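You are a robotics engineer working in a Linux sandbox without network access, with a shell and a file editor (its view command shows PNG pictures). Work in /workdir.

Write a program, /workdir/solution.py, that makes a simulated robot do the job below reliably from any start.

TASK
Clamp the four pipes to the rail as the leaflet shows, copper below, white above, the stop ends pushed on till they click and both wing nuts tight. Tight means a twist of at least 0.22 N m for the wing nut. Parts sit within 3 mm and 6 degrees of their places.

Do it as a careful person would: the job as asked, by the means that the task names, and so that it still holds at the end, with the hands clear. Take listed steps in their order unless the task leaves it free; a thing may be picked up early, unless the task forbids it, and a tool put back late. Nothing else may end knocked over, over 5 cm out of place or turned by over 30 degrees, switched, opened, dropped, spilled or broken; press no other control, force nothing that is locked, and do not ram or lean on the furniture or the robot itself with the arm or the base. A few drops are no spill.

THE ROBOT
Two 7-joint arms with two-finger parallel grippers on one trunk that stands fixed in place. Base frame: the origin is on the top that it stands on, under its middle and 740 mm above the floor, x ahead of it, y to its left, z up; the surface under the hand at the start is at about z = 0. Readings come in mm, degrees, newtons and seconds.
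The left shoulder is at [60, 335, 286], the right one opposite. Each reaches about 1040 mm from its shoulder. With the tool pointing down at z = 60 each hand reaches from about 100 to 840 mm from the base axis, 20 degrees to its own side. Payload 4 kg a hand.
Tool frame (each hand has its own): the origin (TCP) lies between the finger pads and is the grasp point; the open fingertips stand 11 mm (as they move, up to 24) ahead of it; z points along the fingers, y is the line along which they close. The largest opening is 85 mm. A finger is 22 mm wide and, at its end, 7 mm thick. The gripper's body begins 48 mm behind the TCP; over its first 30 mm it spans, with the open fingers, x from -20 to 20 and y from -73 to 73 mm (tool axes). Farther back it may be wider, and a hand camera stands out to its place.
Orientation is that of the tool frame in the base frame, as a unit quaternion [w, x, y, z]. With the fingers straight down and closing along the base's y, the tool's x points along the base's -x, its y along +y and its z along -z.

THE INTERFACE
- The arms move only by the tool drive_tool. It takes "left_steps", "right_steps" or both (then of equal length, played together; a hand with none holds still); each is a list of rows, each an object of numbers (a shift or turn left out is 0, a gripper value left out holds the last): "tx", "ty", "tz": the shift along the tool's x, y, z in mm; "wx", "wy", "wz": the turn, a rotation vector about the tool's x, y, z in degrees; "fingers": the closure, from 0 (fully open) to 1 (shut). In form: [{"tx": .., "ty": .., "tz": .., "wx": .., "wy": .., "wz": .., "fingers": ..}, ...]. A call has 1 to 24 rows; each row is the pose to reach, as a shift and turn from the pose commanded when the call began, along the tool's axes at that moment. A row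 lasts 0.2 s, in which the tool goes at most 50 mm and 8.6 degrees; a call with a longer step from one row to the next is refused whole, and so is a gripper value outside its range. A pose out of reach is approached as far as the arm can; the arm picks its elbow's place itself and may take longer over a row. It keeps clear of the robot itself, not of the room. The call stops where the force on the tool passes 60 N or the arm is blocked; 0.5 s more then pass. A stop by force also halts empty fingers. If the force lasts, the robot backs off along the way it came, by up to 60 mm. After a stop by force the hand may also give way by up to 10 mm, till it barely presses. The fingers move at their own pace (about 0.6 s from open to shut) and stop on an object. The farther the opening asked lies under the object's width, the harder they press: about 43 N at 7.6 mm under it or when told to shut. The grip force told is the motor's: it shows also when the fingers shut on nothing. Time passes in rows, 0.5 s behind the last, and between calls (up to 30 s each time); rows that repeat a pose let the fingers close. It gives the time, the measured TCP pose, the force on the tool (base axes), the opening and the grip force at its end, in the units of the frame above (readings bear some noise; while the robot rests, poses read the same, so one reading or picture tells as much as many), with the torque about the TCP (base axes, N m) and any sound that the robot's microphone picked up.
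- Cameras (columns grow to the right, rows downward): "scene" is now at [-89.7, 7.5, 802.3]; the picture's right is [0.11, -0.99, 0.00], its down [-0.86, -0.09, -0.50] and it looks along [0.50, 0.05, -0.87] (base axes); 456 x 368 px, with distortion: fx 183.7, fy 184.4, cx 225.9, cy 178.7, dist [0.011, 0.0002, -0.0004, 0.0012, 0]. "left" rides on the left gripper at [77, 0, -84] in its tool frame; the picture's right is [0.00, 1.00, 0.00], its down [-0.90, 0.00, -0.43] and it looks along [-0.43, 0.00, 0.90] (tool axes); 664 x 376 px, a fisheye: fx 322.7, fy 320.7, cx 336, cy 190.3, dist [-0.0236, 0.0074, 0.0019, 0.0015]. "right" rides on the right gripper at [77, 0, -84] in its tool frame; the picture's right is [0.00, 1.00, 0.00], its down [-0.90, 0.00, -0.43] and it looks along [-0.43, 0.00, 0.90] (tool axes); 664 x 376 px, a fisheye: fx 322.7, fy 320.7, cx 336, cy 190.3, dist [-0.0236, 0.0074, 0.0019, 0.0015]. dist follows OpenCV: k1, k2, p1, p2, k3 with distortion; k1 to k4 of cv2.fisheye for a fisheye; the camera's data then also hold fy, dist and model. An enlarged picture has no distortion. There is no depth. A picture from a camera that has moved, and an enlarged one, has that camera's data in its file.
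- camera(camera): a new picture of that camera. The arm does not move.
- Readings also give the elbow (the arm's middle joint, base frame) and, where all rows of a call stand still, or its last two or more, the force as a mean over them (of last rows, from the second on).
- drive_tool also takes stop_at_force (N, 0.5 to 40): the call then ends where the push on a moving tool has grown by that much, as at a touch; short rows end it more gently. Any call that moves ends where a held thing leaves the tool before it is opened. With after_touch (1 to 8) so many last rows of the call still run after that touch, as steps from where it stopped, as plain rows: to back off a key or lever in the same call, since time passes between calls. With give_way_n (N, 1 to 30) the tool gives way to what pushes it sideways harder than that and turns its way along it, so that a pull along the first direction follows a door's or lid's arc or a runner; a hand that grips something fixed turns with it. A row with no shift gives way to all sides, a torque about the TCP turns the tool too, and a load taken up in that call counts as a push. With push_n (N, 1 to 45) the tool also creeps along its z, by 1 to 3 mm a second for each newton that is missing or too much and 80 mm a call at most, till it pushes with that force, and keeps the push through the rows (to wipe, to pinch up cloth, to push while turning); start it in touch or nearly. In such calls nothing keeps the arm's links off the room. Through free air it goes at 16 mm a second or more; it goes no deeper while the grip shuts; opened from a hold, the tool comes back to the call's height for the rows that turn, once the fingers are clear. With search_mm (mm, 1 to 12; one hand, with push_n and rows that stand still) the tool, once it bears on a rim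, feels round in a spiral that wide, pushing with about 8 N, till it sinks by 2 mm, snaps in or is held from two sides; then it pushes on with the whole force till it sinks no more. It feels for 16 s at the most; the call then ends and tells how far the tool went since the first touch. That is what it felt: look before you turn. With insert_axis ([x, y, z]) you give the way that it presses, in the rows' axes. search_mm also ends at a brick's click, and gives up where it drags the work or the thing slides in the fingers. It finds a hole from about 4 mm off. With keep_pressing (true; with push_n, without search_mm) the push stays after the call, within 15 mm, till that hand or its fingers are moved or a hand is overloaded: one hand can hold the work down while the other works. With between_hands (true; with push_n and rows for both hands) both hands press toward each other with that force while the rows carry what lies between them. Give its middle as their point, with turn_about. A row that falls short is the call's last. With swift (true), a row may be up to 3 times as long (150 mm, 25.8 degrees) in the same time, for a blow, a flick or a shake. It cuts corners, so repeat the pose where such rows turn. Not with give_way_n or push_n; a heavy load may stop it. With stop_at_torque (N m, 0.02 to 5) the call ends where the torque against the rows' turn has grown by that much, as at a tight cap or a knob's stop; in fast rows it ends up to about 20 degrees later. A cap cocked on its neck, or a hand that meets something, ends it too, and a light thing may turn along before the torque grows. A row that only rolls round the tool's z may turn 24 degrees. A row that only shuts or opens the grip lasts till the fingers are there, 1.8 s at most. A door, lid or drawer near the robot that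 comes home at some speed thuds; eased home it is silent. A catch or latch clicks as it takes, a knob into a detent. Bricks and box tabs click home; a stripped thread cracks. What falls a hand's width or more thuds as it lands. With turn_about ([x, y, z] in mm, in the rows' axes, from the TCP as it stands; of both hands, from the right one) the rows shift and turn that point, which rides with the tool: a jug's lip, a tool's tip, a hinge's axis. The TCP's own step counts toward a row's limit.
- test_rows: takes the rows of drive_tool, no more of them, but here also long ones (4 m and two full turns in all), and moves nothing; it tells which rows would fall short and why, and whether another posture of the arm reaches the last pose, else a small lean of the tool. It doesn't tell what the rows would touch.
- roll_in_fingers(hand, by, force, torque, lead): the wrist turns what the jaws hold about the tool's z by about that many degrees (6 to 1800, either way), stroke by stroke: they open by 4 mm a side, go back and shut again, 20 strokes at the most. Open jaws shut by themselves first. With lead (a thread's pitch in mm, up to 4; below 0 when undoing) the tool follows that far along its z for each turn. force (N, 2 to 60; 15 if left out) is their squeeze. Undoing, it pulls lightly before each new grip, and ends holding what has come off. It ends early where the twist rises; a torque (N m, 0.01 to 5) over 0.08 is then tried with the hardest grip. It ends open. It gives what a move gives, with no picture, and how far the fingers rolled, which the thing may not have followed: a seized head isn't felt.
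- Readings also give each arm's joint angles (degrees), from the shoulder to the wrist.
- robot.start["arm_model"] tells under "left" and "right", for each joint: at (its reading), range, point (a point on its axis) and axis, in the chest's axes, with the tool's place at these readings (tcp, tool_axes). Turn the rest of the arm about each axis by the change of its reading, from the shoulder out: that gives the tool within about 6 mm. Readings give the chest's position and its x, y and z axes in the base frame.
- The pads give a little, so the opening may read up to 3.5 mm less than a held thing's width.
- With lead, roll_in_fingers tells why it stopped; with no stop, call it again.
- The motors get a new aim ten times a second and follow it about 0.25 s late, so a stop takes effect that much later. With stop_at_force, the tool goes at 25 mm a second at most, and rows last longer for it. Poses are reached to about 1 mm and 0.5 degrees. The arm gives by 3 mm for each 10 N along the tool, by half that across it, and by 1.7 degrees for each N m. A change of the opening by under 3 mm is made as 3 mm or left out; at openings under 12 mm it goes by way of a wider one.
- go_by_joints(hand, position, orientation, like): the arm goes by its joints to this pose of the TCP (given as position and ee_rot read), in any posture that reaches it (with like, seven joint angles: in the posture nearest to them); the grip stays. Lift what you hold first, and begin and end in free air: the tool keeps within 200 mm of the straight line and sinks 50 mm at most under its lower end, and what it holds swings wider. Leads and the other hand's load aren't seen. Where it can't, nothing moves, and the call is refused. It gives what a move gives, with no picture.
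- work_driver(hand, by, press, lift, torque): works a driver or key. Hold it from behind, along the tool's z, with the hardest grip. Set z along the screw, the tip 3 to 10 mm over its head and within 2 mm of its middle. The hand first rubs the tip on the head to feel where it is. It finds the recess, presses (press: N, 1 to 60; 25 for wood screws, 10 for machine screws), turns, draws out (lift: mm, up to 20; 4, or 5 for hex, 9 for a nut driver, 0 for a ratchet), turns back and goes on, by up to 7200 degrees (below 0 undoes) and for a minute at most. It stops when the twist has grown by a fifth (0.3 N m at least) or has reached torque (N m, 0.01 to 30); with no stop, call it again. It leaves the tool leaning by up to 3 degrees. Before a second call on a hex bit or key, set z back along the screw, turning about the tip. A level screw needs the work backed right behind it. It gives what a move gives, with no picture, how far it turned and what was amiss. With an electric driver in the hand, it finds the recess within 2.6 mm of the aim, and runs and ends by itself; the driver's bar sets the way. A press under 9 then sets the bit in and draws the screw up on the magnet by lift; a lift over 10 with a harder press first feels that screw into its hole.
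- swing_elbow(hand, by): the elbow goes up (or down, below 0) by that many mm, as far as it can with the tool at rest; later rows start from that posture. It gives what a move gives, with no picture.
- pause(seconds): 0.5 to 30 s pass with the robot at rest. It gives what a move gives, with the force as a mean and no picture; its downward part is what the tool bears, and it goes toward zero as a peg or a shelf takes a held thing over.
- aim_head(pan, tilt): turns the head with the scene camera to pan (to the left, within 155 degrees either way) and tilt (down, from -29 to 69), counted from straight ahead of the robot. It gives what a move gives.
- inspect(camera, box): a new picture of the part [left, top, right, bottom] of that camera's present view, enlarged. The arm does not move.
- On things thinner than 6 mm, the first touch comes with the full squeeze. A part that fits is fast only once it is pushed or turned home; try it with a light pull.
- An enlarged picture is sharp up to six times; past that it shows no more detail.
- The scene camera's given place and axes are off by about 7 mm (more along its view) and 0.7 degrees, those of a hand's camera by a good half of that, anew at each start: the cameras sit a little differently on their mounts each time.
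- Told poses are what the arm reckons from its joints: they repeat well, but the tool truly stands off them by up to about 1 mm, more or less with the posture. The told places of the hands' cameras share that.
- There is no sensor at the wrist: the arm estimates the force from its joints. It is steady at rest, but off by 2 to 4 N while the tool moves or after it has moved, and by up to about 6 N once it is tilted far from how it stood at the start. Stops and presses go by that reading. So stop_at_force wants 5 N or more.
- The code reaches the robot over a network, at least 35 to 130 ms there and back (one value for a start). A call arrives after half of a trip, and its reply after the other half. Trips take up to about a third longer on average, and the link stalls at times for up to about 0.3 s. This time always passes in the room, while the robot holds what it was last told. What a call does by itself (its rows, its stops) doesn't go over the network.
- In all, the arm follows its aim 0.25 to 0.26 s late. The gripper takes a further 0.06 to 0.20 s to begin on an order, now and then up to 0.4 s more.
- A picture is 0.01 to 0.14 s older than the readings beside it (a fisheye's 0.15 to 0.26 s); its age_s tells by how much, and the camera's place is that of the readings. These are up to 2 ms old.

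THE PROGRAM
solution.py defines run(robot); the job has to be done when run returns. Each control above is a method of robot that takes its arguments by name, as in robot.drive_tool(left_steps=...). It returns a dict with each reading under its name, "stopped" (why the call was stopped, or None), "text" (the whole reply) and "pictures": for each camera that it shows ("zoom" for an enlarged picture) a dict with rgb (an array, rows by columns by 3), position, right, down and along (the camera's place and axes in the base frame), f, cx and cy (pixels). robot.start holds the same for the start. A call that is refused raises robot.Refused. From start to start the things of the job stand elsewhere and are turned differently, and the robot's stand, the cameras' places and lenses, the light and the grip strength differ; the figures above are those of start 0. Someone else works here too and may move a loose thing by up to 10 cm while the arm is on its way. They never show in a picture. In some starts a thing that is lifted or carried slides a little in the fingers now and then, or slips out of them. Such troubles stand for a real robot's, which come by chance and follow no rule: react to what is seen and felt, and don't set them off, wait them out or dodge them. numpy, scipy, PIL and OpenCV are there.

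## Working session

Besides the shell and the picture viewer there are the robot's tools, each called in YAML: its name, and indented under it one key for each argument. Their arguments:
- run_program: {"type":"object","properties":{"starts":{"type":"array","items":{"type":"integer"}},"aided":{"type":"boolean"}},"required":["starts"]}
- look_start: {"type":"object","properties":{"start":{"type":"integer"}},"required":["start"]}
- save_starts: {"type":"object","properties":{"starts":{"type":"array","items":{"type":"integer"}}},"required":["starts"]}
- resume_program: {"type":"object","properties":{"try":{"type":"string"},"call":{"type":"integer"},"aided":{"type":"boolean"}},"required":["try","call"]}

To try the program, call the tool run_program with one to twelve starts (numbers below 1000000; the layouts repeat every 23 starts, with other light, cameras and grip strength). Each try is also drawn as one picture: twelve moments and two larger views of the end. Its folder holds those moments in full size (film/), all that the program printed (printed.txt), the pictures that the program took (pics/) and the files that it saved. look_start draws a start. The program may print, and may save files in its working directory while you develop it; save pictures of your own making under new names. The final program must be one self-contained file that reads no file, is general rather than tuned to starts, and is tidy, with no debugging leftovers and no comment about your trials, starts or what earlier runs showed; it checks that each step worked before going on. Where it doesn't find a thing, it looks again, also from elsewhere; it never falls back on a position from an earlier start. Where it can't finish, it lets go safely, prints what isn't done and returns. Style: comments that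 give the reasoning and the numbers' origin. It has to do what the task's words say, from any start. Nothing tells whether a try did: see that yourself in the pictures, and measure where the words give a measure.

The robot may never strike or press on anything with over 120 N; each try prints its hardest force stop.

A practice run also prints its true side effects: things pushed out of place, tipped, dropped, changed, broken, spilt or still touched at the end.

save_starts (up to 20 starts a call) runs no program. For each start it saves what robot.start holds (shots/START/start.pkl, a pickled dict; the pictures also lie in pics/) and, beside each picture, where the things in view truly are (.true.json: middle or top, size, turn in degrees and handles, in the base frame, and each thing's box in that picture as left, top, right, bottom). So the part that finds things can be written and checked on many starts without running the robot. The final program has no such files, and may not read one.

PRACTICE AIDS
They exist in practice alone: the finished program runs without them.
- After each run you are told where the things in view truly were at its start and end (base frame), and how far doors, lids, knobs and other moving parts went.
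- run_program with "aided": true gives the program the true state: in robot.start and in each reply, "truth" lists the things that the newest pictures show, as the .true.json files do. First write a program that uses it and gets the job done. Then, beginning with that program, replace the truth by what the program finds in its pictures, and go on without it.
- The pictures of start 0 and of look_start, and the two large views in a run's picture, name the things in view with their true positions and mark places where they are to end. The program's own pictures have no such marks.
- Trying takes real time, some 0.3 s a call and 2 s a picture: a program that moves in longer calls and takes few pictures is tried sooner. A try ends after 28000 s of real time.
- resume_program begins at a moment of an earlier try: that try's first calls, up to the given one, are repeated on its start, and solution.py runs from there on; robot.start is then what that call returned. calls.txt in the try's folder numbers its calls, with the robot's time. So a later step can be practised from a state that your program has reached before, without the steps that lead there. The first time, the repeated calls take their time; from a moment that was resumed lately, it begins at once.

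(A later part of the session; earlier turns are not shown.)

```bash
cd /workdir && cat src/b_models.py
```

```text
# ------------------------------------------------------------------------------ models

def line_samples(start, end, spacing):
    """Points and tangents along an edge; its very ends belong to two edges and are left out."""
    count = max(1, round(np.linalg.norm(end - start) / spacing))
    shares = (np.arange(count)[:, None] + 0.5) / count
    return np.c_[start + shares * (end - start), np.tile(unit(end - start), (count, 1))]


def circle_samples(radius, height, spacing):
    angles = np.linspace(0, 2 * np.pi, max(12, round(2 * np.pi * radius / spacing)), endpoint=False)
    cos, sin = np.cos(angles), np.sin(angles)
    return np.c_[radius * cos, radius * sin, 0 * cos + height, -sin, cos, 0 * cos]


def moved_samples(frame, samples):
    return np.c_[apply(frame, samples[:, :3]), samples[:, 3:] @ frame[:3, :3].T]


class Solid:
    """A body that lies between the corners `low` and `high` of its own frame."""

    def __init__(self, low, high, frame):
        self.low, self.high, self.frame = np.array(low, float), np.array(high, float), frame

    def overshoot(self, points):
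        return np.maximum(self.low - points, points - self.high)

    def distance(self, points):
        """How far the points lie outside the bounds; negative inside."""
        overshoot = self.overshoot(points)
        return np.linalg.norm(np.maximum(overshoot, 0), axis=1) + np.minimum(overshoot.max(1), 0)

    def skin(self, spacing):
        points = grid(*[np.linspace(a, b, int((b - a) / spacing) + 2) for a, b in zip(self.low, self.high)])
        return points[((points == self.low) | (points == self.high)).any(1)]


class Prism(Solid):
    """An outline in the xy plane of a frame, drawn out along z."""

    def __init__(self, outline, bottom, top, frame=np.eye(4)):
        self.outline = np.array(outline, float)
        super().__init__([*self.outline.min(0), bottom], [*self.outline.max(0), top], frame)

    def loops(self):
        return [np.c_[self.outline, np.full(len(self.outline), z)] for z in (self.low[2], self.high[2])]

    def contains(self, points):
        """Even-odd rule: a ray along x from an inner point crosses the outline an odd number of times."""
        x, y = points[..., 0], points[..., 1]
        inside = np.zeros(x.shape, bool)
        for (x0, y0), (x1, y1) in zip(self.outline, np.roll(self.outline, 1, 0)):
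            if y0 != y1:
                inside ^= ((y0 > y) != (y1 > y)) & (x < x0 + (y - y0) * (x1 - x0) / (y1 - y0))
        return inside

    def edges(self, eye, spacing):
        return self.creases(spacing)

    @functools.lru_cache(None)
    def creases(self, spacing):
        bottom, top = self.loops()
        sides = unit(np.roll(self.outline, -1, 0) - self.outline)
        sharp = (sides * np.roll(sides, 1, 0)).sum(1) < np.cos(np.radians(30))
        lines = [pair for loop in (bottom, top) for pair in zip(loop, np.roll(loop, -1, 0))]
        lines += zip(bottom[sharp], top[sharp])
        return np.vstack([line_samples(start, end, spacing) for start, end in lines])


class Lathe(Solid):
    """A round body about the z axis of a frame, from pairs of height and radius."""

    def __init__(self, profile, frame=np.eye(4)):
        self.profile = np.array(profile, float)
        self.radius = self.profile[:, 1].max()
        super().__init__([-self.radius, -self.radius, profile[0][0]], [self.radius, self.radius, profile[-1][0]], frame)

    def overshoot(self, points):
        return np.c_[np.hypot(points[:, 0], points[:, 1]) - self.radius, super().overshoot(points)[:, 2]]

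    def skin(self, spacing):
        points = super().skin(spacing)
        points[:, :2] /= np.maximum(np.hypot(points[:, :1], points[:, 1:2]) / self.radius, 1)
        return points

    def loops(self):
        return [circle_samples(radius, height, radius / 3)[:, :3] for height, radius in self.profile]

    def contains(self, points):
        return np.hypot(points[..., 0], points[..., 1]) < np.interp(points[..., 2], *self.profile.T) - 0.2

    def edges(self, eye, spacing):
        """The circles of the profile, and the lines where the view grazes its straight stretches."""
        found = [circle_samples(radius, height, spacing) for height, radius in self.profile]
        distance = np.hypot(eye[0], eye[1])
        for (z0, r0), (z1, r1) in zip(self.profile, self.profile[1:]):
            if r0 == r1 and distance > r0:
                for side in (-1, 1):
                    angle = np.arctan2(eye[1], eye[0]) + side * np.arccos(r0 / distance)
                    foot = r0 * np.array([np.cos(angle), np.sin(angle), 0])
                    found.append(line_samples(foot + z0 * Z, foot + z1 * Z, spacing))
        return np.vstack(found)


def rectangle(x0, x1, y0, y1):
    return [(x0, y0), (x1, y0), (x1, y1), (x0, y1)]


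def block(x0, x1, y0, y1, z0, z1, frame=np.eye(4)):
    return Prism(rectangle(x0, x1, y0, y1), z0, z1, frame)


def post(radius, bottom, top, frame=np.eye(4)):
    return Lathe([(bottom, radius), (top, radius)], frame)


class Model:
    """Solids, and marks on them (holes, printed lines) as points with tangents."""

    def __init__(self, solids, marks=(), spacing=2.0):
        self.solids, self.marks, self.spacing = solids, list(marks), spacing
        self.corners = [apply(solid.frame, np.vstack(solid.loops())) for solid in solids]
        self.points = np.vstack(self.corners)
        self.radius = np.linalg.norm(self.points, axis=1).max()

    def skins(self):
        """Points on each solid's surface, closer together on small solids, which get into tight places."""
        return [apply(solid.frame, solid.skin(max(5, np.median(solid.high - solid.low) / 7))) for solid in self.solids]

    def core(self):
        """Some 80 points spread through the solids."""
        points = np.random.default_rng(0).uniform(self.points.min(0), self.points.max(0), (4000, 3))
        inside = np.zeros(len(points), bool)
        for solid in self.solids:
            local = apply(inverse(solid.frame), points)
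            inside |= (solid.distance(local) < 0) & solid.contains(local)
        return points[inside][:80]

    def edges(self, eye):
        return np.vstack(self.marks + [
            moved_samples(solid.frame, solid.edges(apply(inverse(solid.frame), eye), self.spacing))
            for solid in self.solids])

    def hides(self, points, eye):
        """Which points the solids hide from the eye: each ray is probed where it crosses a solid's bounds."""
        hidden = np.zeros(len(points), bool)
        for solid in self.solids:
            back = inverse(solid.frame)
            origins = apply(back, points)
            rays = apply(back, eye) - origins
            rays[np.abs(rays) < 1e-9] = 1e-9
            # The bounds are drawn in a little, so that a solid doesn't hide its own edges.
            bounds = np.stack([solid.low + 0.15 - origins, solid.high - 0.15 - origins]) / rays
            enter = np.maximum(bounds.min(0).max(1), 0.6 / np.linalg.norm(rays, axis=1))
            leave = np.minimum(bounds.max(0).min(1), 1)
            hit = np.flatnonzero((enter < leave) & ~hidden)
            if len(hit):
                shares = enter[hit, None] + (leave - enter)[hit, None] * np.linspace(0.02, 0.98, 16)
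                hidden[hit] = solid.contains(origins[hit, None] + shares[..., None] * rays[hit, None]).any(1)
        return hidden


class Body(namedtuple("Body", "model pose")):
    """A model in its place."""

    @property
    def points(self):
        return apply(self.pose, np.vstack(self.model.skins))


AMPLE = 30.0    # a clearance beyond this is not told apart from it


def clearance(points, bodies):
    """The least distance from the points to the bodies."""
    least = AMPLE
    for model, place in bodies:
        near = points[np.linalg.norm(points - place[:3, 3], axis=1) < model.radius + AMPLE]
        if len(near):
            least = min(least, *[solid.distance(apply(inverse(place @ solid.frame), near)).min()
                                 for solid in model.solids])
    return least


# ------------------------------------------------------------------------------- parts

# Sizes were measured in calibrated close-ups. A part's frame lies in its middle, with x along its
# length and z up. The rail's frame has x along its arrow and lies on the table under the plate's
# middle; the leaflet's view from above centres the pipes on it.
STUD_X, STUD_TOP, CHANNEL_Z = 85.0, 118.0, 22.0
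PIPE_Y, PIPE_RADIUS, PIPE_END = 25.0, 11.0, 140.0
UPRIGHT = spin(X, 90)       # for an outline that is drawn in x and z
ALONG_X = spin(Y, 90)       # for a round body about x
LABEL = np.array([(x, y, 6.0) for x, y in rectangle(5, 55, -67, -37)])
WING = np.array([(7.5, -7), (11.6, -6.3), (20.6, 3), (20.5, 11.2), (14, 12.7), (7.2, 2.7)])
WING_EDGE = 6 * Z           # between the wings' outer edges, which are all that the pads touch of them


def grooved_side(height):
    """One long side of a clamp's outline, with a half-round groove for each pipe."""
    angles = np.radians(np.linspace(0, 180, 9))
    grooves = [(x + PIPE_RADIUS * np.cos(a), height - PIPE_RADIUS * np.sin(a))
               for x in (PIPE_Y, -PIPE_Y) for a in angles]
    return np.array([(47, height)] + grooves + [(-47, height)])


def plate_model(outline):
    """A clamp or a cover: 30 mm wide, with a hole for the stud."""
    prism = Prism(outline, -15, 15, UPRIGHT)
    return Model([prism], [circle_samples(4.6, z, 1.2) for z in (prism.low[1], prism.high[1])])


def rail_model():
    lip = np.array([(19, 6), (19, 26.3), (17.3, 26.3), (15.8, CHANNEL_Z)])
    solids = [block(-125, 125, -70, 70, 0, 6)]
    for x in (-STUD_X, STUD_X):
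        solids.append(Prism(np.r_[lip, lip[::-1] * (-1, 1)], -60, 60, shift(x) @ UPRIGHT))
        solids.append(Lathe([(CHANNEL_Z, 4), (STUD_TOP - 1, 4), (STUD_TOP, 3.1)], shift(x)))
    return Model(solids, [line_samples(a, b, 1.5) for a, b in zip(LABEL, np.roll(LABEL, 1, 0))], 3.0)


class Kind:
    """What is known of one sort of thing.

    rests: the ways in which it can lie, as pairs of a turn and the height of what it lies on.
    twins: the turns that leave it looking the same.
    widths: its width along each of its axes on which the fingers may close.
    dips: how far below its middle the fingertips may reach when it is gripped to be fitted.
    offsets: where along it it may be gripped for that.
    yellow: the corners of a yellow patch, which tells its ends apart.
    """

    def __init__(self, name, colour, model, rests, twins=(), widths=None, dips=(0,), offsets=(0,),
                 yellow=None, is_round=False):
        self.name, self.model, self.twins = name, model, [np.eye(4), *twins]
        self.colours = (colour,) if yellow is None else (colour, "yellow")
        self.rests = [shift(z=floor - apply(turn, model.points)[:, 2].min()) @ turn for turn, floor in rests]
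        self.widths, self.dips, self.offsets, self.yellow, self.is_round = widths, dips, offsets, yellow, is_round


FLAT, ON_SIDE, ON_END = np.eye(4), spin(X, 90), spin(Y, 90)
OVER, ABOUT = spin(X, 180), spin(Z, 180)
RACK_TOP = 14.0     # the wooden rack under the pipes and the batten under the covers
# A pipe's long sides tell little of its height or of where it ends, so its rings get the more points.
PIPE_MODEL = Model([Lathe([(-PIPE_END, 12.6), (-126, 12.6), (-124, 13.3), (-110.5, 13.3)], ALONG_X),
                    post(PIPE_RADIUS, -110.5, PIPE_END, ALONG_X)],
                   [moved_samples(ALONG_X, circle_samples(radius, x, 1.0)) for x, radius in
                    ((-PIPE_END, 12.6), (-110.5, 13.3), (118, PIPE_RADIUS), (PIPE_END, PIPE_RADIUS))], 5.0)

RAIL = Kind("rail", "grey", rail_model(), [(FLAT, 0)], yellow=LABEL)
GREEN = Kind("green clamp half", "green", plate_model(np.r_[grooved_side(10), [(-47, -10), (47, -10)]]),
             [(FLAT, 0), (OVER, 0), (ON_SIDE, 0), (ON_END, 0)], [ABOUT], {1: 30, 2: 20}, (3,), (0, -33, 33))
BLACK = Kind("black clamp", "dark", plate_model(np.r_[grooved_side(22), -grooved_side(22)]),
             [(FLAT, 0), (ON_SIDE, 0), (ON_END, 0)], [ABOUT, OVER, ABOUT @ OVER], {1: 30, 2: 44}, (0,),
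             (0, -33, 33))
# A cover is 4 mm thick. Beside the batten the fingers can reach past it, which holds it more surely.
COVER = Kind("cover", "light", plate_model(rectangle(-45, 45, -2, 2)),
             [(FLAT, RACK_TOP), (FLAT, 0)], [ABOUT, OVER, ABOUT @ OVER], {1: 30}, (7, 1.5), (0, -31, 31))
COPPER, WHITE = (
    Kind(name, colour, PIPE_MODEL, [(FLAT, RACK_TOP - 2.3), (spin(Y, 0.55), 0)], [], {1: 22}, (11,),
         (0, 15, -15, 30, -30), yellow=PIPE_MODEL.corners[0], is_round=True)
    for name, colour in (("copper pipe", "copper"), ("white pipe", "light")))
# A stop end's marks are its mouth, the two edges of its blue ring and a groove near its closed end.
STOP_END = Kind("stop end", "drab",
                Model([Lathe([(-14, 15), (11, 15), (14, 12)], ALONG_X)],
                      [moved_samples(ALONG_X, circle_samples(radius, x, 1.5))
                       for x, radius in ((-14, 12.7), (-12.5, 15), (-10, 15), (8, 15))], 1.5),
                [(spin(Y, -90), 0), (FLAT, 0), (ON_END, 0)], [OVER], {0: 28, 1: 30}, (11,), is_round=True)
# A nut's middle is that of a grip along its axis, in which one finger lies between the wings and
# gets 11 to 17 mm from the other. Its second rest is on the boss's rim and both wing tips.
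NUT = Kind("wing nut", "grey",
           Model([post(8.85, -8.3, 2.7)] + [Prism(WING * (side, 1), -1.9, 1.9, UPRIGHT) for side in (-1, 1)],
                 [circle_samples(4.3, 2.7, 1.2)], 1.2),
           [(ON_SIDE, 0), (spin(X, 125), 0), (FLAT, 0), (OVER, 0)], [ABOUT], {0: 42, 1: 18, 2: 15}, (5.3,))
SMALL = (STOP_END, NUT)


def on_studs(kind, height, turn=FLAT):
    return [(kind, shift(x, 0, height) @ spin(Z, 90) @ turn) for x in (-STUD_X, STUD_X)]


def in_grooves(kind, height, x=0.0):
    return [(kind, shift(x, y, height)) for y in (-PIPE_Y, PIPE_Y)]


# The leaflet's order, with each part's goal in the rail's frame. The heights are those of the parts
# stacked on the channels' floor; a stop end goes 22 mm onto its pipe.
STEPS = (on_studs(GREEN, 32) + in_grooves(COPPER, 42) + in_grooves(STOP_END, 42, 132) + on_studs(BLACK, 64)
         + in_grooves(WHITE, 86) + in_grooves(STOP_END, 86, 132) + on_studs(GREEN, 96, OVER) + on_studs(COVER, 108)
         + on_studs(NUT, 118.3))
```

```bash
cd /workdir && cat src/c_vision.py src/d_stray.py; python final.py
```

```text
# ------------------------------------------------------------------------------ vision

class Picture:
    """A picture with its camera's pose (x right, y down, z along the view) and lens."""

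    def __init__(self, data, correction=np.eye(4)):
        self.rgb = data["rgb"]
        axes = np.c_[data["right"], data["down"], data["along"]]
        self.told = pose(data["position"], Rotation.from_matrix(axes).as_matrix())
        self.frame = self.told @ correction
        self.focal = np.array([data["f"], data.get("fy", data["f"])])
        self.centre = np.array([data["cx"], data["cy"]]) - 0.5     # told from the corner, not the middle, of a pixel
        self.fisheye = data["dist"] if data.get("model") == "fisheye" else None
        self.blurs = {}

    def corrected(self, correction):
        picture = copy.copy(self)
        picture.frame = self.told @ correction
        return picture

    @property
    def eye(self):
        return self.frame[:3, 3]

    def project(self, points, frame=None):
        local = apply(inverse(self.frame if frame is None else frame), points)
        if self.fisheye is None:
            return local[..., :2] / np.maximum(local[..., 2:], 1) * self.focal + self.centre
        radius = np.maximum(np.linalg.norm(local[..., :2], axis=-1, keepdims=True), 1e-9)
        angle = np.arctan2(radius, local[..., 2:])
        bent = angle * (1 + sum(k * angle ** (2 * i + 2) for i, k in enumerate(self.fisheye)))
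        return local[..., :2] / radius * bent * self.focal + self.centre

    def shows(self, pixels, margin=3):
        return ((pixels > margin) & (pixels < np.array(self.rgb.shape[1::-1]) - 1 - margin)).all(-1)

    def pixels_per_mm(self, point):
        return self.focal[0] / np.linalg.norm(point - self.eye)

    def blurred(self, blur):
        if blur not in self.blurs:
            self.blurs[blur] = cv2.GaussianBlur(self.rgb.astype(np.float32), (0, 0), blur)
        return self.blurs[blur]


def tones(colours):
    """Log brightness and two log colour ratios. Logs make edges in the dark count, and the
    ratios weigh double because shadows and highlights hardly change them."""
    return np.log(colours + 20) @ np.float32([[1 / 3, 2, 0], [1 / 3, -2, 2], [1 / 3, 0, -2]])


def sample(image, pixels):
    pixels = pixels.astype(np.float32)
    return cv2.remap(image, pixels[..., 0], pixels[..., 1], cv2.INTER_LINEAR, borderMode=cv2.BORDER_REPLICATE)


def visible_edges(picture, model, frame, screens):
    """The model's edge points that the picture should show, with the edges' normals in it.
    Screens are pairs of a model and its pose that may stand in front."""
    samples = model.edges(apply(inverse(frame), picture.eye))
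    points = apply(frame, samples[:, :3])
    pixels = picture.project(points)
    along = picture.project(apply(frame, samples[:, :3] + 0.1 * samples[:, 3:])) - pixels
    # An edge that points at the camera has no direction in the picture.
    keep = picture.shows(pixels) & (np.linalg.norm(along, axis=1) > 0.03 * picture.pixels_per_mm(frame[:3, 3]))
    for other, place in [(model, frame)] + list(screens):
        back = inverse(place)
        keep[keep] = ~other.hides(apply(back, points[keep]), apply(back, picture.eye))
    return samples[keep, :3], unit(along[keep] @ [[0, 1], [-1, 0]])


EDGE_CONTRAST = 0.06    # tone step per pixel of a clear edge; the wood's grain stays under a third of it


def edge_offsets(picture, pixels, normals, reach):
    """For each point, the distance along its normal to the most likely edge, and that edge's clearness."""
    steps = np.arange(-np.ceil(reach) - 2, np.ceil(reach) + 3)
    lines = pixels[:, None] + steps[:, None] * normals[:, None]
    sideways = normals[:, None] @ [[0, -1], [1, 0]]
    profiles = sum(sample(picture.blurred(0.8), lines + k * sideways) for k in (-1.5, 0, 1.5)) / 3
    slope, rise = (np.linalg.norm(values[:, 2:] - values[:, :-2], axis=2) / 2 for values in (tones(profiles), profiles))
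    before, here, after = slope[:, :-2], slope[:, 1:-1], slope[:, 2:]
    merit = np.sqrt(here) * ((here >= before) & (here > after)) * np.exp(-(steps[2:-2] / reach) ** 2)
    rows, best = np.arange(len(pixels)), merit.argmax(1)
    clearness = np.clip(1.5 * here[rows, best] / EDGE_CONTRAST - 0.5, 0, 1) * (merit[rows, best] > 0)
    # Logs draw a blurred edge toward its dark side, so its exact place is the peak of the plain slope.
    before, here, after = (np.log(rise[rows, best + k] + 0.1) for k in range(3))
    fraction = (before - after) / np.minimum(2 * (before + after - 2 * here), -0.1)
    return steps[2:-2][best] + np.clip(fraction, -1.5, 1.5), clearness * picture.shows(pixels)


FIXED = 0.001           # the slack of what may not change


class Fit:
    """A model's pose, fitted to the edges in a picture.

    The pose may differ from the guess by a shift and turn in the axes of `about`; `slack` gives
    the spread expected of each of these six numbers. If `trials` lists such differences, the fit
    begins at the best of them. `support` is the share of the visible edges that were found;
    `merit` also counts how many they are, so as to choose among ways in which a thing may lie.
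    """

    def __init__(self, picture, model, guess, about, slack, screens=(), trials=None):
        self.picture, self.about, self.local = picture, about, inverse(about) @ guess
        self.change, self.pose, self.support, self.merit = np.zeros(6), guess, 0.0, -np.inf
        self.points, self.normals = visible_edges(picture, model, guess, screens)
        self.scale = picture.pixels_per_mm(guess[:3, 3])
        if trials is not None and len(self.points) >= 12:
            self.change = self.best_trial(trials, np.array(slack, float))
        for reach in (2.5, 1.5, 0.8):
            self.points, self.normals = visible_edges(picture, model, self.placed(self.change), screens)
            if len(self.points) < 12:
                return
            for _ in range(3):
                self.improve(max(reach * self.scale, 2.0), np.array(slack, float))
        self.pose = self.placed(self.change)
        pixels = self.pixels(self.change)
        tolerance = max(0.5 * self.scale, 1.2)
        offsets, clearness = edge_offsets(picture, pixels, self.normals, 1.5 * tolerance)
        self.found = pixels + offsets[:, None] * self.normals
        self.weights = clearness * (np.abs(offsets) < tolerance)
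        self.support, self.merit = self.weights.mean(), (self.weights - 0.6).sum()

    def placed(self, change):
        return self.about @ untwist(change) @ self.local

    def pixels(self, change):
        return self.picture.project(apply(self.placed(change), self.points))

    def misfit(self, place, camera=None):
        """By how many pixels the model's edges miss those that were found, if it is in another place."""
        pixels = self.picture.project(apply(place, self.points), camera)
        return ((pixels - self.found) * self.normals).sum(1) * self.weights

    def best_trial(self, trials, slack):
        """The trial whose edges lie on the most contrast, seen blurred by about the trials' spacing."""
        blur = max(round(0.7 * self.scale), 1)
        image = self.picture.blurred(blur)
        stride = max(1, len(self.points) // 200)
        points, normals = apply(self.local, self.points[::stride]), self.normals[::stride]
        turns = Rotation.from_rotvec(trials[:, 3:], degrees=True).as_matrix()
        pixels = self.picture.project(apply(self.about, points @ turns.transpose(0, 2, 1) + trials[:, None, :3]))
        steps = tones(sample(image, pixels + blur * normals)) - tones(sample(image, pixels - blur * normals))
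        contrast = np.tanh(np.linalg.norm(steps, axis=2) / (5 * EDGE_CONTRAST)) * self.picture.shows(pixels)
        return trials[np.argmax(contrast.mean(1) - 0.003 * ((trials / slack) ** 2).sum(1))]

    def improve(self, reach, slack):
        """One robust Gauss-Newton step toward the edges found within reach."""
        pixels = self.pixels(self.change)
        offsets, clearness = edge_offsets(self.picture, pixels, self.normals, reach)
        slopes = np.stack([((self.pixels(self.change + 0.01 * row) - pixels) * self.normals).sum(1) / 0.01
                           for row in np.eye(6)], 1)
        weights = clearness / (1 + (offsets / (0.35 * reach)) ** 2) / (0.5 * self.scale) ** 2
        normal = slopes.T @ (weights[:, None] * slopes) + np.diag(slack ** -2)
        self.change = self.change + np.linalg.solve(normal, slopes.T @ (weights * offsets) - self.change / slack ** 2)


def calibrate(fits, rail):
    """A hand camera's offset from its told pose, and the rail's pose as this arm reckons it,
    from free fits of the rail in pictures taken from several sides."""
    def unpack(numbers):
        place = pose(rail[:3, 3] * (1, 1, 0) + numbers[6:9], Z * (heading(rail[:3, 0]) + numbers[9]))
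        return untwist(numbers[:6]), place

    def misfit(numbers):
        correction, place = unpack(numbers)
        # The spreads are those given for the camera's mount and for the arm's reckoning.
        parts = [numbers[:3] / 4, numbers[3:6] / 0.5, numbers[8:9] / 0.3, numbers[10:] / 0.25]
        for fit, error in zip(fits, numbers[10:].reshape(-1, 3)):
            parts.append(fit.misfit(place, shift(*error) @ fit.picture.told @ correction) / 1.5)
        return np.concatenate(parts)

    return unpack(least_squares(misfit, np.zeros(10 + 3 * len(fits))).x)


# ---------------------------------------------------------- finding a part that has fallen

GREYS = {"drab", "dark", "grey", "light"}
FALL = 170.0    # a part stays this near to where it left the hand


class Sighting:
    """A picture's evidence for a part of some kind: 1 where it shows the part's colour, -1 where it
    doesn't, and less where the floor or known things account for that colour, or may hide the part.
    `top` is the map of the table's top; `things` are pairs of a body and its colour, from the lowest up."""

    def __init__(self, picture, kind, top, things):
        self.picture, self.screens = picture, [body for body, _ in things]
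        height, width = picture.rgb.shape[:2]
        pixels = grid(range(height), range(width))[:, ::-1].reshape(height, width, 2)
        colours = sort_colours(picture, pixels)
        rays = np.dstack([(pixels - picture.centre) / picture.focal, np.ones((height, width))])
        rays = rays @ picture.frame[:3, :3].T
        alike = 1 - sample(top, to_cells(picture.eye + rays * picture.eye[2] / np.maximum(-rays[..., 2:], 0.01)))
        covered = np.zeros_like(alike)
        for (model, place), colour in things:
            for corners in model.corners:
                points = apply(place, corners)
                points[:, 2] = np.minimum(points[:, 2], picture.eye[2] - 40)
                outline = cv2.convexHull(np.clip(picture.project(points), -5000, 5000).round().astype(np.int32))
                cv2.fillConvexPoly(covered, outline, 1)
                cv2.fillConvexPoly(alike, outline, int(colour == kind.colours[0] or {colour, kind.colours[0]} <= GREYS))
        alike = cv2.dilate(alike, np.ones((7, 7), np.uint8))
        matches = np.any([colours[colour] for colour in kind.colours], axis=0)
        image = np.where(matches, 1 - 0.9 * alike, 0.5 * covered - 1).astype(np.float32)
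        self.image = cv2.GaussianBlur(np.pad(image[1:-1, 1:-1], 1), (0, 0), 1.5)

    def fit(self, model, place, reach):
        """A fit in all six ways; with a reach, the place is first searched for that far."""
        turn = min(np.degrees(reach / model.radius), 14)
        trials = grid(*[span(reach, reach / 3)] * 2, [0], *[span(turn, turn)] * 2, span(turn, turn / 2))
        return Fit(self.picture, model, place, pose(place[:3, 3], self.picture.frame[:3, :3]),
                   [reach, reach, 1.5 * reach, 2 * turn, 2 * turn, turn], self.screens, trials if reach > 2 else None)


def evidence(sightings, points):
    return np.mean([sample(sighting.image, sighting.picture.project(points)) for sighting in sightings], axis=0)


def stray_seeds(sightings, centre, count=3):
    """The places in space on which the pictures agree best."""
    points = grid(span(FALL, 5), span(FALL, 5), np.arange(2, 135, 5)) + centre * (1, 1, 0)
    side = len(span(FALL, 5))
    volume = np.maximum(evidence(sightings, points.reshape(side ** 2, -1, 3)), 0) ** 2
    density, seeds = gaussian_filter(volume.reshape(side, side, -1), 1.8).ravel(), []
    while len(seeds) < count and density.max() > 0.02:
        seeds.append(points[density.argmax()])
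        density[np.linalg.norm(points - seeds[-1], axis=1) < 45] = 0
    return seeds


def stray_guesses(sightings, model, seed, count=12):
    """Poses near a seed that put the model's core on the evidence, and a shell round it off it.
    The best of many random poses are each improved by random steps of falling size."""
    random = np.random.default_rng(0)
    shell = np.vstack(model.skins)[random.integers(sum(map(len, model.skins)), size=len(model.core))]
    shell += 5 * unit(shell - model.core[np.linalg.norm(shell[:, None] - model.core, axis=2).argmin(1)])

    def merit(turns, places):
        core, around = (points @ turns.as_matrix().swapaxes(1, 2) + places[:, None] for points in (model.core, shell))
        return (evidence(sightings, core) - np.maximum(evidence(sightings, around), 0) / 2 - (core[..., 2] < 0)).mean(1)

    levers = np.linalg.norm(np.ptp(model.points, axis=0) * (1 - np.eye(3)), axis=1) / 2
    turns, places = Rotation.random(12000, random), seed + random.normal(0, 4 + model.radius / 5, (12000, 3))
    best = np.argsort(-merit(turns, places))[:80]
    turns, places = turns[best], places[best]
    for size in (12, 9, 7, 5, 4, 3, 2, 1.5):
        parents, steps = np.repeat(np.arange(80), 40), random.normal(0, size / 2, (80 * 40, 6))
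        steps[::40] = 0
        turns = turns[parents] * Rotation.from_rotvec(steps[:, 3:] / levers)
        places = places[parents] + steps[:, :3]
        merits = merit(turns, places)
        best = merits.reshape(80, 40).argmax(1) + 40 * np.arange(80)
        turns, places, merits = turns[best], places[best], merits[best]
    return [pose(places[i], turns[i].as_matrix()) for i in np.argsort(-merits)[:count]]


def agree(fits, place):
    """The one pose that best suits the edges that were found in several pictures."""
    def misfit(change):
        return np.concatenate([change / 10] + [fit.misfit(place @ untwist(change)) for fit in fits if fit.support])

    return place @ untwist(least_squares(misfit, np.zeros(6), loss="cauchy", f_scale=2, max_nfev=15).x)


def find_stray(kind, sightings, centre):
    """A part that may lie anyhow and on anything, or None."""
    found = []
    for seed in stray_seeds(sightings, centre):
        guesses = stray_guesses(sightings, kind.model, seed)
        if kind is STOP_END:    # its outline hardly tells which way it points
            guesses += [pose(guesses[0][:3, 3], turn) for turn in (Y * 90, Y * -90, *np.outer(range(0, 360, 30), Z))]
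        for place in guesses:
            for reach in (5, 2):
                place = agree([sighting.fit(kind.model, place, reach) for sighting in sightings], place)
            support = np.mean([sighting.fit(kind.model, place, 0.2).support for sighting in sightings])
            found.append((support, evidence(sightings, apply(place, kind.model.core)[None]).mean(), place))
    log("stray", kind.name, sorted([(round(a, 2), round(b, 2)) for a, b, _ in found])[::-1][:5])
    support, colour, place = max(found, key=lambda entry: entry[0] + entry[1] / 2, default=(0, 0, None))
    if support < 0.6 or colour < 0.1:
        return None
    # The height is good to about 4 mm, so what is that near to the table lies on it.
    bottom = apply(place, kind.model.points)[:, 2].min()
    return Part(kind, shift(z=-bottom * (bottom < 4)) @ place, stray=True)


LOCAL edges eye
UNDEFINED set() 2290 lines
```

```bash
cd /workdir && cp -r src src_048 && md5sum solution.py && grep -n "log(\|keep_sighting\|pickle\|open(" solution.py | grep -v "np.log"
```

```text
357327d6fc6d2d982e516246e6e6e163  solution.py
```

run_program:
  starts: [177,178,180,182,183,184,185]

```text
start 177: the program ran to its end; ended at 1664 s after 971 calls; force stops 0; side effects: none; picture: runs/049_start177/film.png
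truly, at the start (base frame, mm): green clamp half middle [339.0, -183.0, 10.0], turned -130.0 degrees; black middle clamp middle [452.0, 120.0, 22.0], turned 67.0 degrees; green clamp half middle [133.0, 100.0, 10.0], turned 115.0 degrees; clamp cover plate middle [273.0, 230.0, 16.0], turned 137.0 degrees; green clamp half middle [155.0, -37.0, 10.0], turned 141.0 degrees; black middle clamp middle [181.0, 410.0, 22.0], turned -4.0 degrees; green clamp half middle [72.0, 154.0, 10.0], turned 143.0 degrees; clamp cover plate middle [223.0, 276.0, 16.0], turned 137.0 degrees; copper pipe length middle [679.0, -141.0, 25.0], turned 135.0 degrees; copper pipe length middle [721.0, -184.0, 25.0], turned 135.0 degrees; white pipe length middle [763.0, -227.0, 25.0], turned 135.0 degrees; white pipe length middle [805.0, -270.0, 25.0], turned 135.0 degrees; wing nut middle [495.0, 181.0, 9.0], turned -68.0 degrees; wing nut middle [374.0, 243.0, 9.0], turned 105.0 degrees; pipe stop end middle [610.0, -59.0, 14.0], turned 99.0 degrees; pipe stop end middle [490.0, 32.0, 14.0], turned -83.0 degrees
truly, at the end (base frame, mm): green clamp half middle [478.0, -138.0, 32.0], turned -45.0 degrees; black middle clamp middle [478.0, -139.0, 64.0], turned -45.0 degrees; green clamp half middle [477.0, -138.0, 96.0], turned 136.0 degrees; clamp cover plate middle [477.0, -139.0, 108.0], turned -44.0 degrees; green clamp half middle [357.0, -18.0, 32.0], turned 135.0 degrees; black middle clamp middle [357.0, -17.0, 64.0], turned -45.0 degrees; green clamp half middle [357.0, -17.0, 96.0], turned 135.0 degrees; clamp cover plate middle [357.0, -17.0, 108.0], turned 135.0 degrees; copper pipe length middle [399.0, -95.0, 42.0], turned 45.0 degrees; copper pipe length middle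 [435.0, -59.0, 42.0], turned 45.0 degrees; white pipe length middle [399.0, -95.0, 86.0], turned 45.0 degrees; white pipe length middle [434.0, -59.0, 86.0], turned 45.0 degrees; wing nut middle [357.0, -18.0, 121.0], turned 35.0 degrees; wing nut middle [477.0, -138.0, 121.0], turned 160.0 degrees; pipe stop end middle [341.0, 34.0, 86.0], turned 45.0 degrees; pipe stop end middle [306.0, -1.0, 41.0], turned -136.0 degrees
Setback: the left hand closed to 0 mm instead of 30.

start 178: the program ran to its end; ended at 1414 s after 834 calls; force stops 0; side effects: none; picture: runs/049_start178/film.png
truly, at the start (base frame, mm): green clamp half middle [315.0, 52.0, 10.0], turned 148.0 degrees; black middle clamp middle [197.0, -88.0, 22.0], turned -179.0 degrees; green clamp half middle [151.0, -13.0, 10.0], turned 121.0 degrees; clamp cover plate middle [304.0, 223.0, 16.0], turned 140.0 degrees; green clamp half middle [477.0, 6.0, 10.0], turned -151.0 degrees; black middle clamp middle [384.0, 113.0, 22.0], turned -144.0 degrees; green clamp half middle [114.0, 146.0, 10.0], turned 111.0 degrees; clamp cover plate middle [252.0, 267.0, 16.0], turned 140.0 degrees; copper pipe length middle [597.0, -317.0, 25.0], turned 146.0 degrees; copper pipe length middle [646.0, -351.0, 25.0], turned 146.0 degrees; white pipe length middle [696.0, -384.0, 25.0], turned 146.0 degrees; white pipe length middle [746.0, -417.0, 25.0], turned 146.0 degrees; wing nut middle [618.0, -65.0, 9.0], turned -62.0 degrees; wing nut middle [279.0, -181.0, 9.0], turned -24.0 degrees; pipe stop end middle [678.0, -90.0, 14.0], turned 70.0 degrees; pipe stop end middle [590.0, -199.0, 14.0], turned 170.0 degrees
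truly, at the end (base frame, mm): green clamp half middle [358.0, -88.0, 32.0], turned 135.0 degrees; black middle clamp middle [358.0, -88.0, 64.0], turned 135.0 degrees; green clamp half middle [478.0, -209.0, 96.0], turned -45.0 degrees; clamp cover plate middle [477.0, -210.0, 108.0], turned 135.0 degrees; green clamp half middle [477.0, -209.0, 32.0], turned -45.0 degrees; black middle clamp middle [478.0, -209.0, 64.0], turned 135.0 degrees; green clamp half middle [358.0, -88.0, 96.0], turned 135.0 degrees; clamp cover plate middle [358.0, -88.0, 108.0], turned 135.0 degrees; copper pipe length middle [435.0, -131.0, 42.0], turned 45.0 degrees; copper pipe length middle [400.0, -166.0, 42.0], turned 45.0 degrees; white pipe length middle [435.0, -131.0, 86.0], turned 45.0 degrees; white pipe length middle [400.0, -166.0, 86.0], turned 45.0 degrees; wing nut middle [477.0, -209.0, 121.0], turned 50.0 degrees; wing nut middle [357.0, -88.0, 121.0], turned 157.0 degrees; pipe stop end middle [307.0, -72.0, 42.0], turned -135.0 degrees; pipe stop end middle [307.0, -72.0, 86.0], turned -136.0 degrees

start 180: the program ran to its end; ended at 1446 s after 882 calls; force stops 0; side effects: none; picture: runs/049_start180/film.png
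truly, at the start (base frame, mm): green clamp half middle [394.0, 121.0, 10.0], turned -62.0 degrees; black middle clamp middle [248.0, -176.0, 22.0], turned 160.0 degrees; green clamp half middle [173.0, -83.0, 10.0], turned 127.0 degrees; clamp cover plate middle [267.0, 205.0, 16.0], turned 128.0 degrees; green clamp half middle [228.0, 70.0, 10.0], turned -28.0 degrees; black middle clamp middle [319.0, 28.0, 22.0], turned 138.0 degrees; green clamp half middle [112.0, 198.0, 10.0], turned 120.0 degrees; clamp cover plate middle [225.0, 258.0, 16.0], turned 128.0 degrees; copper pipe length middle [613.0, -307.0, 25.0], turned 142.0 degrees; copper pipe length middle [660.0, -344.0, 25.0], turned 142.0 degrees; white pipe length middle [707.0, -381.0, 25.0], turned 142.0 degrees; white pipe length middle [754.0, -419.0, 25.0], turned 142.0 degrees; wing nut middle [587.0, -69.0, 9.0], turned 86.0 degrees; wing nut middle [467.0, -80.0, 9.0], turned 1.0 degrees; pipe stop end middle [359.0, -258.0, 14.0], turned 122.0 degrees; pipe stop end middle [639.0, -124.0, 14.0], turned -38.0 degrees
truly, at the end (base frame, mm): green clamp half middle [478.0, -208.0, 32.0], turned -45.0 degrees; black middle clamp middle [357.0, -89.0, 64.0], turned 135.0 degrees; green clamp half middle [478.0, -209.0, 96.0], turned 135.0 degrees; clamp cover plate middle [478.0, -209.0, 108.0], turned 134.0 degrees; green clamp half middle [357.0, -88.0, 32.0], turned -45.0 degrees; black middle clamp middle [478.0, -208.0, 64.0], turned 135.0 degrees; green clamp half middle [357.0, -89.0, 96.0], turned 135.0 degrees; clamp cover plate middle [358.0, -88.0, 108.0], turned 133.0 degrees; copper pipe length middle [435.0, -131.0, 42.0], turned 45.0 degrees; copper pipe length middle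 [399.0, -165.0, 42.0], turned 45.0 degrees; white pipe length middle [435.0, -131.0, 86.0], turned 45.0 degrees; white pipe length middle [400.0, -166.0, 86.0], turned 45.0 degrees; wing nut middle [477.0, -209.0, 121.0], turned -116.0 degrees; wing nut middle [357.0, -88.0, 121.0], turned 165.0 degrees; pipe stop end middle [306.0, -72.0, 42.0], turned 45.0 degrees; pipe stop end middle [341.0, -38.0, 86.0], turned 46.0 degrees

start 182: the program ran to its end; ended at 1795 s after 910 calls; force stops 0; side effects: none; picture: runs/049_start182/film.png
truly, at the start (base frame, mm): green clamp half middle [587.0, -90.0, 10.0], turned -143.0 degrees; black middle clamp middle [442.0, 116.0, 22.0], turned 35.0 degrees; green clamp half middle [134.0, 70.0, 10.0], turned 122.0 degrees; clamp cover plate middle [264.0, 167.0, 16.0], turned 106.0 degrees; green clamp half middle [223.0, 315.0, 10.0], turned -47.0 degrees; black middle clamp middle [214.0, 43.0, 22.0], turned 139.0 degrees; green clamp half middle [71.0, 171.0, 10.0], turned 134.0 degrees; clamp cover plate middle [245.0, 233.0, 16.0], turned 106.0 degrees; copper pipe length middle [619.0, -226.0, 25.0], turned 135.0 degrees; copper pipe length middle [661.0, -268.0, 25.0], turned 135.0 degrees; white pipe length middle [704.0, -311.0, 25.0], turned 135.0 degrees; white pipe length middle [746.0, -354.0, 25.0], turned 135.0 degrees; wing nut middle [406.0, 44.0, 9.0], turned -19.0 degrees; wing nut middle [301.0, 10.0, 9.0], turned -95.0 degrees; pipe stop end middle [539.0, 0.0, 14.0], turned -70.0 degrees; pipe stop end middle [364.0, 82.0, 14.0], turned 136.0 degrees
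truly, at the end (base frame, mm): green clamp half middle [478.0, -138.0, 32.0], turned -45.0 degrees; black middle clamp middle [478.0, -138.0, 64.0], turned -45.0 degrees; green clamp half middle [477.0, -138.0, 96.0], turned 135.0 degrees; clamp cover plate middle [478.0, -137.0, 108.0], turned -45.0 degrees; green clamp half middle [358.0, -18.0, 32.0], turned -45.0 degrees; black middle clamp middle [357.0, -17.0, 64.0], turned 135.0 degrees; green clamp half middle [357.0, -17.0, 96.0], turned 135.0 degrees; clamp cover plate middle [357.0, -17.0, 108.0], turned -45.0 degrees; copper pipe length middle [435.0, -59.0, 42.0], turned 45.0 degrees; copper pipe length middle [400.0, -95.0, 42.0], turned 45.0 degrees; white pipe length middle [435.0, -60.0, 86.0], turned 45.0 degrees; white pipe length middle [399.0, -95.0, 86.0], turned 45.0 degrees; wing nut middle [477.0, -138.0, 121.0], turned -117.0 degrees; wing nut middle [301.0, 10.0, 9.0], turned -95.0 degrees; pipe stop end middle [306.0, -2.0, 42.0], turned -136.0 degrees; pipe stop end middle [341.0, 34.0, 42.0], turned -139.0 degrees
Giving up: no wing nut is in sight and within reach. Not fitted: wing nut.

start 183: the program ran to its end; ended at 1461 s after 862 calls; force stops 0; side effects: none; picture: runs/049_start183/film.png
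truly, at the start (base frame, mm): green clamp half middle [365.0, 81.0, 10.0], turned -48.0 degrees; black middle clamp middle [270.0, -16.0, 22.0], turned -78.0 degrees; green clamp half middle [160.0, 101.0, 10.0], turned 135.0 degrees; clamp cover plate middle [268.0, 188.0, 16.0], turned 124.0 degrees; green clamp half middle [364.0, 167.0, 10.0], turned -46.0 degrees; black middle clamp middle [205.0, 48.0, 22.0], turned 136.0 degrees; green clamp half middle [75.0, 123.0, 10.0], turned 123.0 degrees; clamp cover plate middle [231.0, 245.0, 16.0], turned 124.0 degrees; copper pipe length middle [615.0, -336.0, 25.0], turned 139.0 degrees; copper pipe length middle [660.0, -375.0, 25.0], turned 139.0 degrees; white pipe length middle [705.0, -415.0, 25.0], turned 139.0 degrees; white pipe length middle [750.0, -455.0, 25.0], turned 139.0 degrees; wing nut middle [597.0, -96.0, 9.0], turned 145.0 degrees; wing nut middle [534.0, -32.0, 9.0], turned 143.0 degrees; pipe stop end middle [437.0, 7.0, 14.0], turned -62.0 degrees; pipe stop end middle [483.0, -328.0, 14.0], turned 46.0 degrees
truly, at the end (base frame, mm): green clamp half middle [478.0, -209.0, 32.0], turned -45.0 degrees; black middle clamp middle [478.0, -209.0, 64.0], turned 135.0 degrees; green clamp half middle [477.0, -209.0, 96.0], turned 135.0 degrees; clamp cover plate middle [478.0, -208.0, 108.0], turned 135.0 degrees; green clamp half middle [358.0, -88.0, 32.0], turned -45.0 degrees; black middle clamp middle [357.0, -88.0, 64.0], turned 135.0 degrees; green clamp half middle [357.0, -89.0, 96.0], turned 135.0 degrees; clamp cover plate middle [357.0, -89.0, 108.0], turned 135.0 degrees; copper pipe length middle [435.0, -130.0, 42.0], turned 45.0 degrees; copper pipe length middle [400.0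, -166.0, 42.0], turned 45.0 degrees; white pipe length middle [434.0, -130.0, 86.0], turned 45.0 degrees; white pipe length middle [399.0, -166.0, 86.0], turned 45.0 degrees; wing nut middle [357.0, -88.0, 121.0], turned 55.0 degrees; wing nut middle [477.0, -209.0, 121.0], turned 16.0 degrees; pipe stop end middle [342.0, -37.0, 42.0], turned 48.0 degrees; pipe stop end middle [306.0, -72.0, 86.0], turned 45.0 degrees
Setback: the right hand met something on its way to the green clamp half.

start 184: the program ran to its end; ended at 1428 s after 834 calls; force stops 0; side effects: none; picture: runs/049_start184/film.png
truly, at the start (base frame, mm): green clamp half middle [205.0, 333.0, 10.0], turned 32.0 degrees; black middle clamp middle [217.0, -49.0, 22.0], turned 135.0 degrees; green clamp half middle [130.0, 1.0, 10.0], turned 160.0 degrees; clamp cover plate middle [318.0, 222.0, 16.0], turned 112.0 degrees; green clamp half middle [233.0, 76.0, 10.0], turned 139.0 degrees; black middle clamp middle [279.0, -191.0, 22.0], turned 153.0 degrees; green clamp half middle [107.0, 99.0, 10.0], turned 121.0 degrees; clamp cover plate middle [293.0, 285.0, 16.0], turned 112.0 degrees; copper pipe length middle [592.0, -220.0, 25.0], turned 161.0 degrees; copper pipe length middle [649.0, -239.0, 25.0], turned 161.0 degrees; white pipe length middle [706.0, -259.0, 25.0], turned 161.0 degrees; white pipe length middle [762.0, -278.0, 25.0], turned 161.0 degrees; wing nut middle [456.0, 177.0, 9.0], turned 128.0 degrees; wing nut middle [532.0, -48.0, 9.0], turned 58.0 degrees; pipe stop end middle [437.0, 79.0, 14.0], turned -179.0 degrees; pipe stop end middle [542.0, 88.0, 14.0], turned 120.0 degrees
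truly, at the end (base frame, mm): green clamp half middle [358.0, -18.0, 32.0], turned 135.0 degrees; black middle clamp middle [477.0, -138.0, 64.0], turned 135.0 degrees; green clamp half middle [357.0, -16.0, 96.0], turned 135.0 degrees; clamp cover plate middle [478.0, -137.0, 108.0], turned -45.0 degrees; green clamp half middle [477.0, -138.0, 32.0], turned 135.0 degrees; black middle clamp middle [358.0, -17.0, 64.0], turned 135.0 degrees; green clamp half middle [477.0, -138.0, 96.0], turned 135.0 degrees; clamp cover plate middle [357.0, -16.0, 108.0], turned -45.0 degrees; copper pipe length middle [435.0, -60.0, 42.0], turned 45.0 degrees; copper pipe length middle [400.0, -96.0, 42.0], turned 45.0 degrees; white pipe length middle [435.0, -60.0, 86.0], turned 45.0 degrees; white pipe length middle [400.0, -95.0, 86.0], turned 45.0 degrees; wing nut middle [477.0, -138.0, 121.0], turned -45.0 degrees; wing nut middle [357.0, -18.0, 121.0], turned -119.0 degrees; pipe stop end middle [342.0, 33.0, 42.0], turned -135.0 degrees; pipe stop end middle [307.0, -2.0, 42.0], turned 46.0 degrees
Setback: the right hand met something on its way to the green clamp half.

start 185: the program ran to its end; ended at 3117 s after 1900 calls; force stops 0; side effects: ps nut1 on the floor; picture: runs/049_start185/film.png
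truly, at the start (base frame, mm): green clamp half middle [285.0, 78.0, 10.0], turned -74.0 degrees; black middle clamp middle [211.0, -157.0, 22.0], turned 112.0 degrees; green clamp half middle [164.0, 93.0, 10.0], turned 121.0 degrees; clamp cover plate middle [296.0, 264.0, 16.0], turned 138.0 degrees; green clamp half middle [355.0, 185.0, 10.0], turned 145.0 degrees; black middle clamp middle [-34.0, 225.0, 22.0], turned -61.0 degrees; green clamp half middle [133.0, 227.0, 10.0], turned 116.0 degrees; clamp cover plate middle [245.0, 310.0, 16.0], turned 138.0 degrees; copper pipe length middle [642.0, -230.0, 25.0], turned 146.0 degrees; copper pipe length middle [691.0, -263.0, 25.0], turned 146.0 degrees; white pipe length middle [741.0, -297.0, 25.0], turned 146.0 degrees; white pipe length middle [790.0, -331.0, 25.0], turned 146.0 degrees; wing nut middle [619.0, -93.0, 9.0], turned -104.0 degrees; wing nut middle [388.0, 128.0, 9.0], turned -19.0 degrees; pipe stop end middle [495.0, -226.0, 14.0], turned -176.0 degrees; pipe stop end middle [520.0, 40.0, 14.0], turned -95.0 degrees
truly, at the end (base frame, mm): green clamp half middle [477.0, -138.0, 32.0], turned -45.0 degrees; black middle clamp middle [478.0, -138.0, 64.0], turned 135.0 degrees; green clamp half middle [477.0, -138.0, 96.0], turned 135.0 degrees; clamp cover plate middle [478.0, -137.0, 108.0], turned 135.0 degrees; green clamp half middle [357.0, -18.0, 32.0], turned 135.0 degrees; black middle clamp middle [357.0, -18.0, 64.0], turned 135.0 degrees; green clamp half middle [356.0, -18.0, 96.0], turned 135.0 degrees; clamp cover plate middle [356.0, -18.0, 108.0], turned 135.0 degrees; copper pipe length middle [435.0, -61.0, 42.0], turned 45.0 degrees; copper pipe length middle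 [399.0, -95.0, 42.0], turned 45.0 degrees; white pipe length middle [434.0, -60.0, 86.0], turned 45.0 degrees; white pipe length middle [400.0, -96.0, 86.0], turned 45.0 degrees; wing nut middle [477.0, -138.0, 121.0], turned 26.0 degrees; pipe stop end middle [306.0, -3.0, 86.0], turned -135.0 degrees; pipe stop end middle [342.0, 33.0, 42.0], turned -135.0 degrees; pipe stop end middle [305.0, -2.0, 42.0], turned 46.0 degrees
Setback: the wing nut slipped out of the left hand.
Setback: the wing nut slipped out of the left hand.
Giving up: no wing nut is in sight and within reach. Not fitted: wing nut.
```

```bash
cd /workdir; ls runs/049_start182/pics | grep png | tail -50 | tr '\n' ' '; echo; awk '{print $3,$4}' runs/049_start182/calls.txt | tail -130 | uniq -c | tr '\n' ';'; echo; ls runs/049_start182/pics | grep png | head -24 | tr '\n' ' '
```

```text
793_right.png 796_right.png 801_left.png 805_left.png 808_left.png 811_left.png 814_left.png 817_left.png 820_left.png 823_left.png 826_left.png 830_left.png 833_left.png 836_left.png 839_left.png 842_left.png 845_left.png 848_left.png 851_left.png 855_left.png 858_left.png 861_left.png 864_left.png 871_right.png 875_right.png 878_right.png 881_right.png 884_right.png 887_right.png 890_right.png 893_right.png 898_left.png 902_left.png 905_left.png 908_left.png 911_left.png 915_left.png 918_left.png 925_right.png 928_right.png 932_zoom.png 935_zoom.png 938_zoom.png 942_right.png 946_right.png 949_right.png 954_left.png 957_left.png 960_left.png 963_left.png 
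      1 s test_rows;      1 s drive_tool;      1 s camera;      1 s test_rows;      1 s drive_tool;      1 s camera;      1 s test_rows;      1 s drive_tool;      1 s camera;      1 s test_rows;      1 s drive_tool;      1 s camera;      1 s test_rows;      1 s drive_tool;      1 s camera;      1 s test_rows;      1 s drive_tool;      1 s camera;      1 s test_rows;      1 s drive_tool;      1 s camera;      1 s test_rows;      1 s drive_tool;      1 s camera;      1 s test_rows;      1 s drive_tool;      1 s camera;      1 s swing_elbow;      1 s test_rows;      2 s drive_tool;      1 s test_rows;      1 s drive_tool;      1 s camera;      1 s swing_elbow;      1 s test_rows;      1 s drive_tool;      1 s camera;      1 s test_rows;      1 s drive_tool;      1 s camera;      1 s test_rows;      1 s drive_tool;      1 s camera;      1 s test_rows;      1 s drive_tool;      1 s camera;      1 s test_rows;      1 s drive_tool;      1 s camera;      1 s test_rows;      1 s drive_tool;      1 s camera;      1 s test_rows;      1 s drive_tool;      1 s camera;      1 s test_rows;      1 s drive_tool;      1 s test_rows;      1 s drive_tool;      1 s camera;      1 s test_rows;      1 s drive_tool;      1 s camera;      1 s test_rows;      1 s drive_tool;      1 s camera;      1 s test_rows;      1 s drive_tool;      1 s camera;      1 s test_rows;      1 s drive_tool;      1 s camera;      1 s test_rows;      2 s drive_tool;      1 s camera;      1 s test_rows;      1 s drive_tool;      1 s camera;      1 s swing_elbow;      1 s test_rows;      1 s drive_tool;      1 s test_rows;      2 s drive_tool;      1 s camera;      1 s test_rows;      1 s drive_tool;      1 s camera;      1 s swing_elbow;      1 s test_rows;      1 s drive_tool;      1 s inspect;      1 s test_rows;      1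 s drive_tool;      1 s inspect;      1 s test_rows;      1 s drive_tool;      1 s inspect;      1 s test_rows;      2 s drive_tool;      1 s camera;      1 s test_rows;      1 s drive_tool;      1 s camera;      1 s test_rows;      1 s drive_tool;      1 s camera;      1 s test_rows;      1 s drive_tool;      1 s test_rows;      1 s drive_tool;      1 s camera;      1 s test_rows;      1 s drive_tool;      1 s camera;      1 s test_rows;      1 s drive_tool;      1 s camera;      1 s test_rows;      1 s drive_tool;      1 s camera;      4 s drive_tool;      1 s test_rows;      1 s drive_tool;
000_left.png 000_right.png 000_scene.png 007_left.png 010_left.png 014_left.png 020_right.png 023_right.png 027_right.png 032_zoom.png 036_zoom.png 039_zoom.png 043_zoom.png 051_zoom.png 054_zoom.png 058_zoom.png 063_zoom.png 067_left.png 071_left.png 075_left.png 078_left.png 082_left.png 088_right.png 091_right.png 
```

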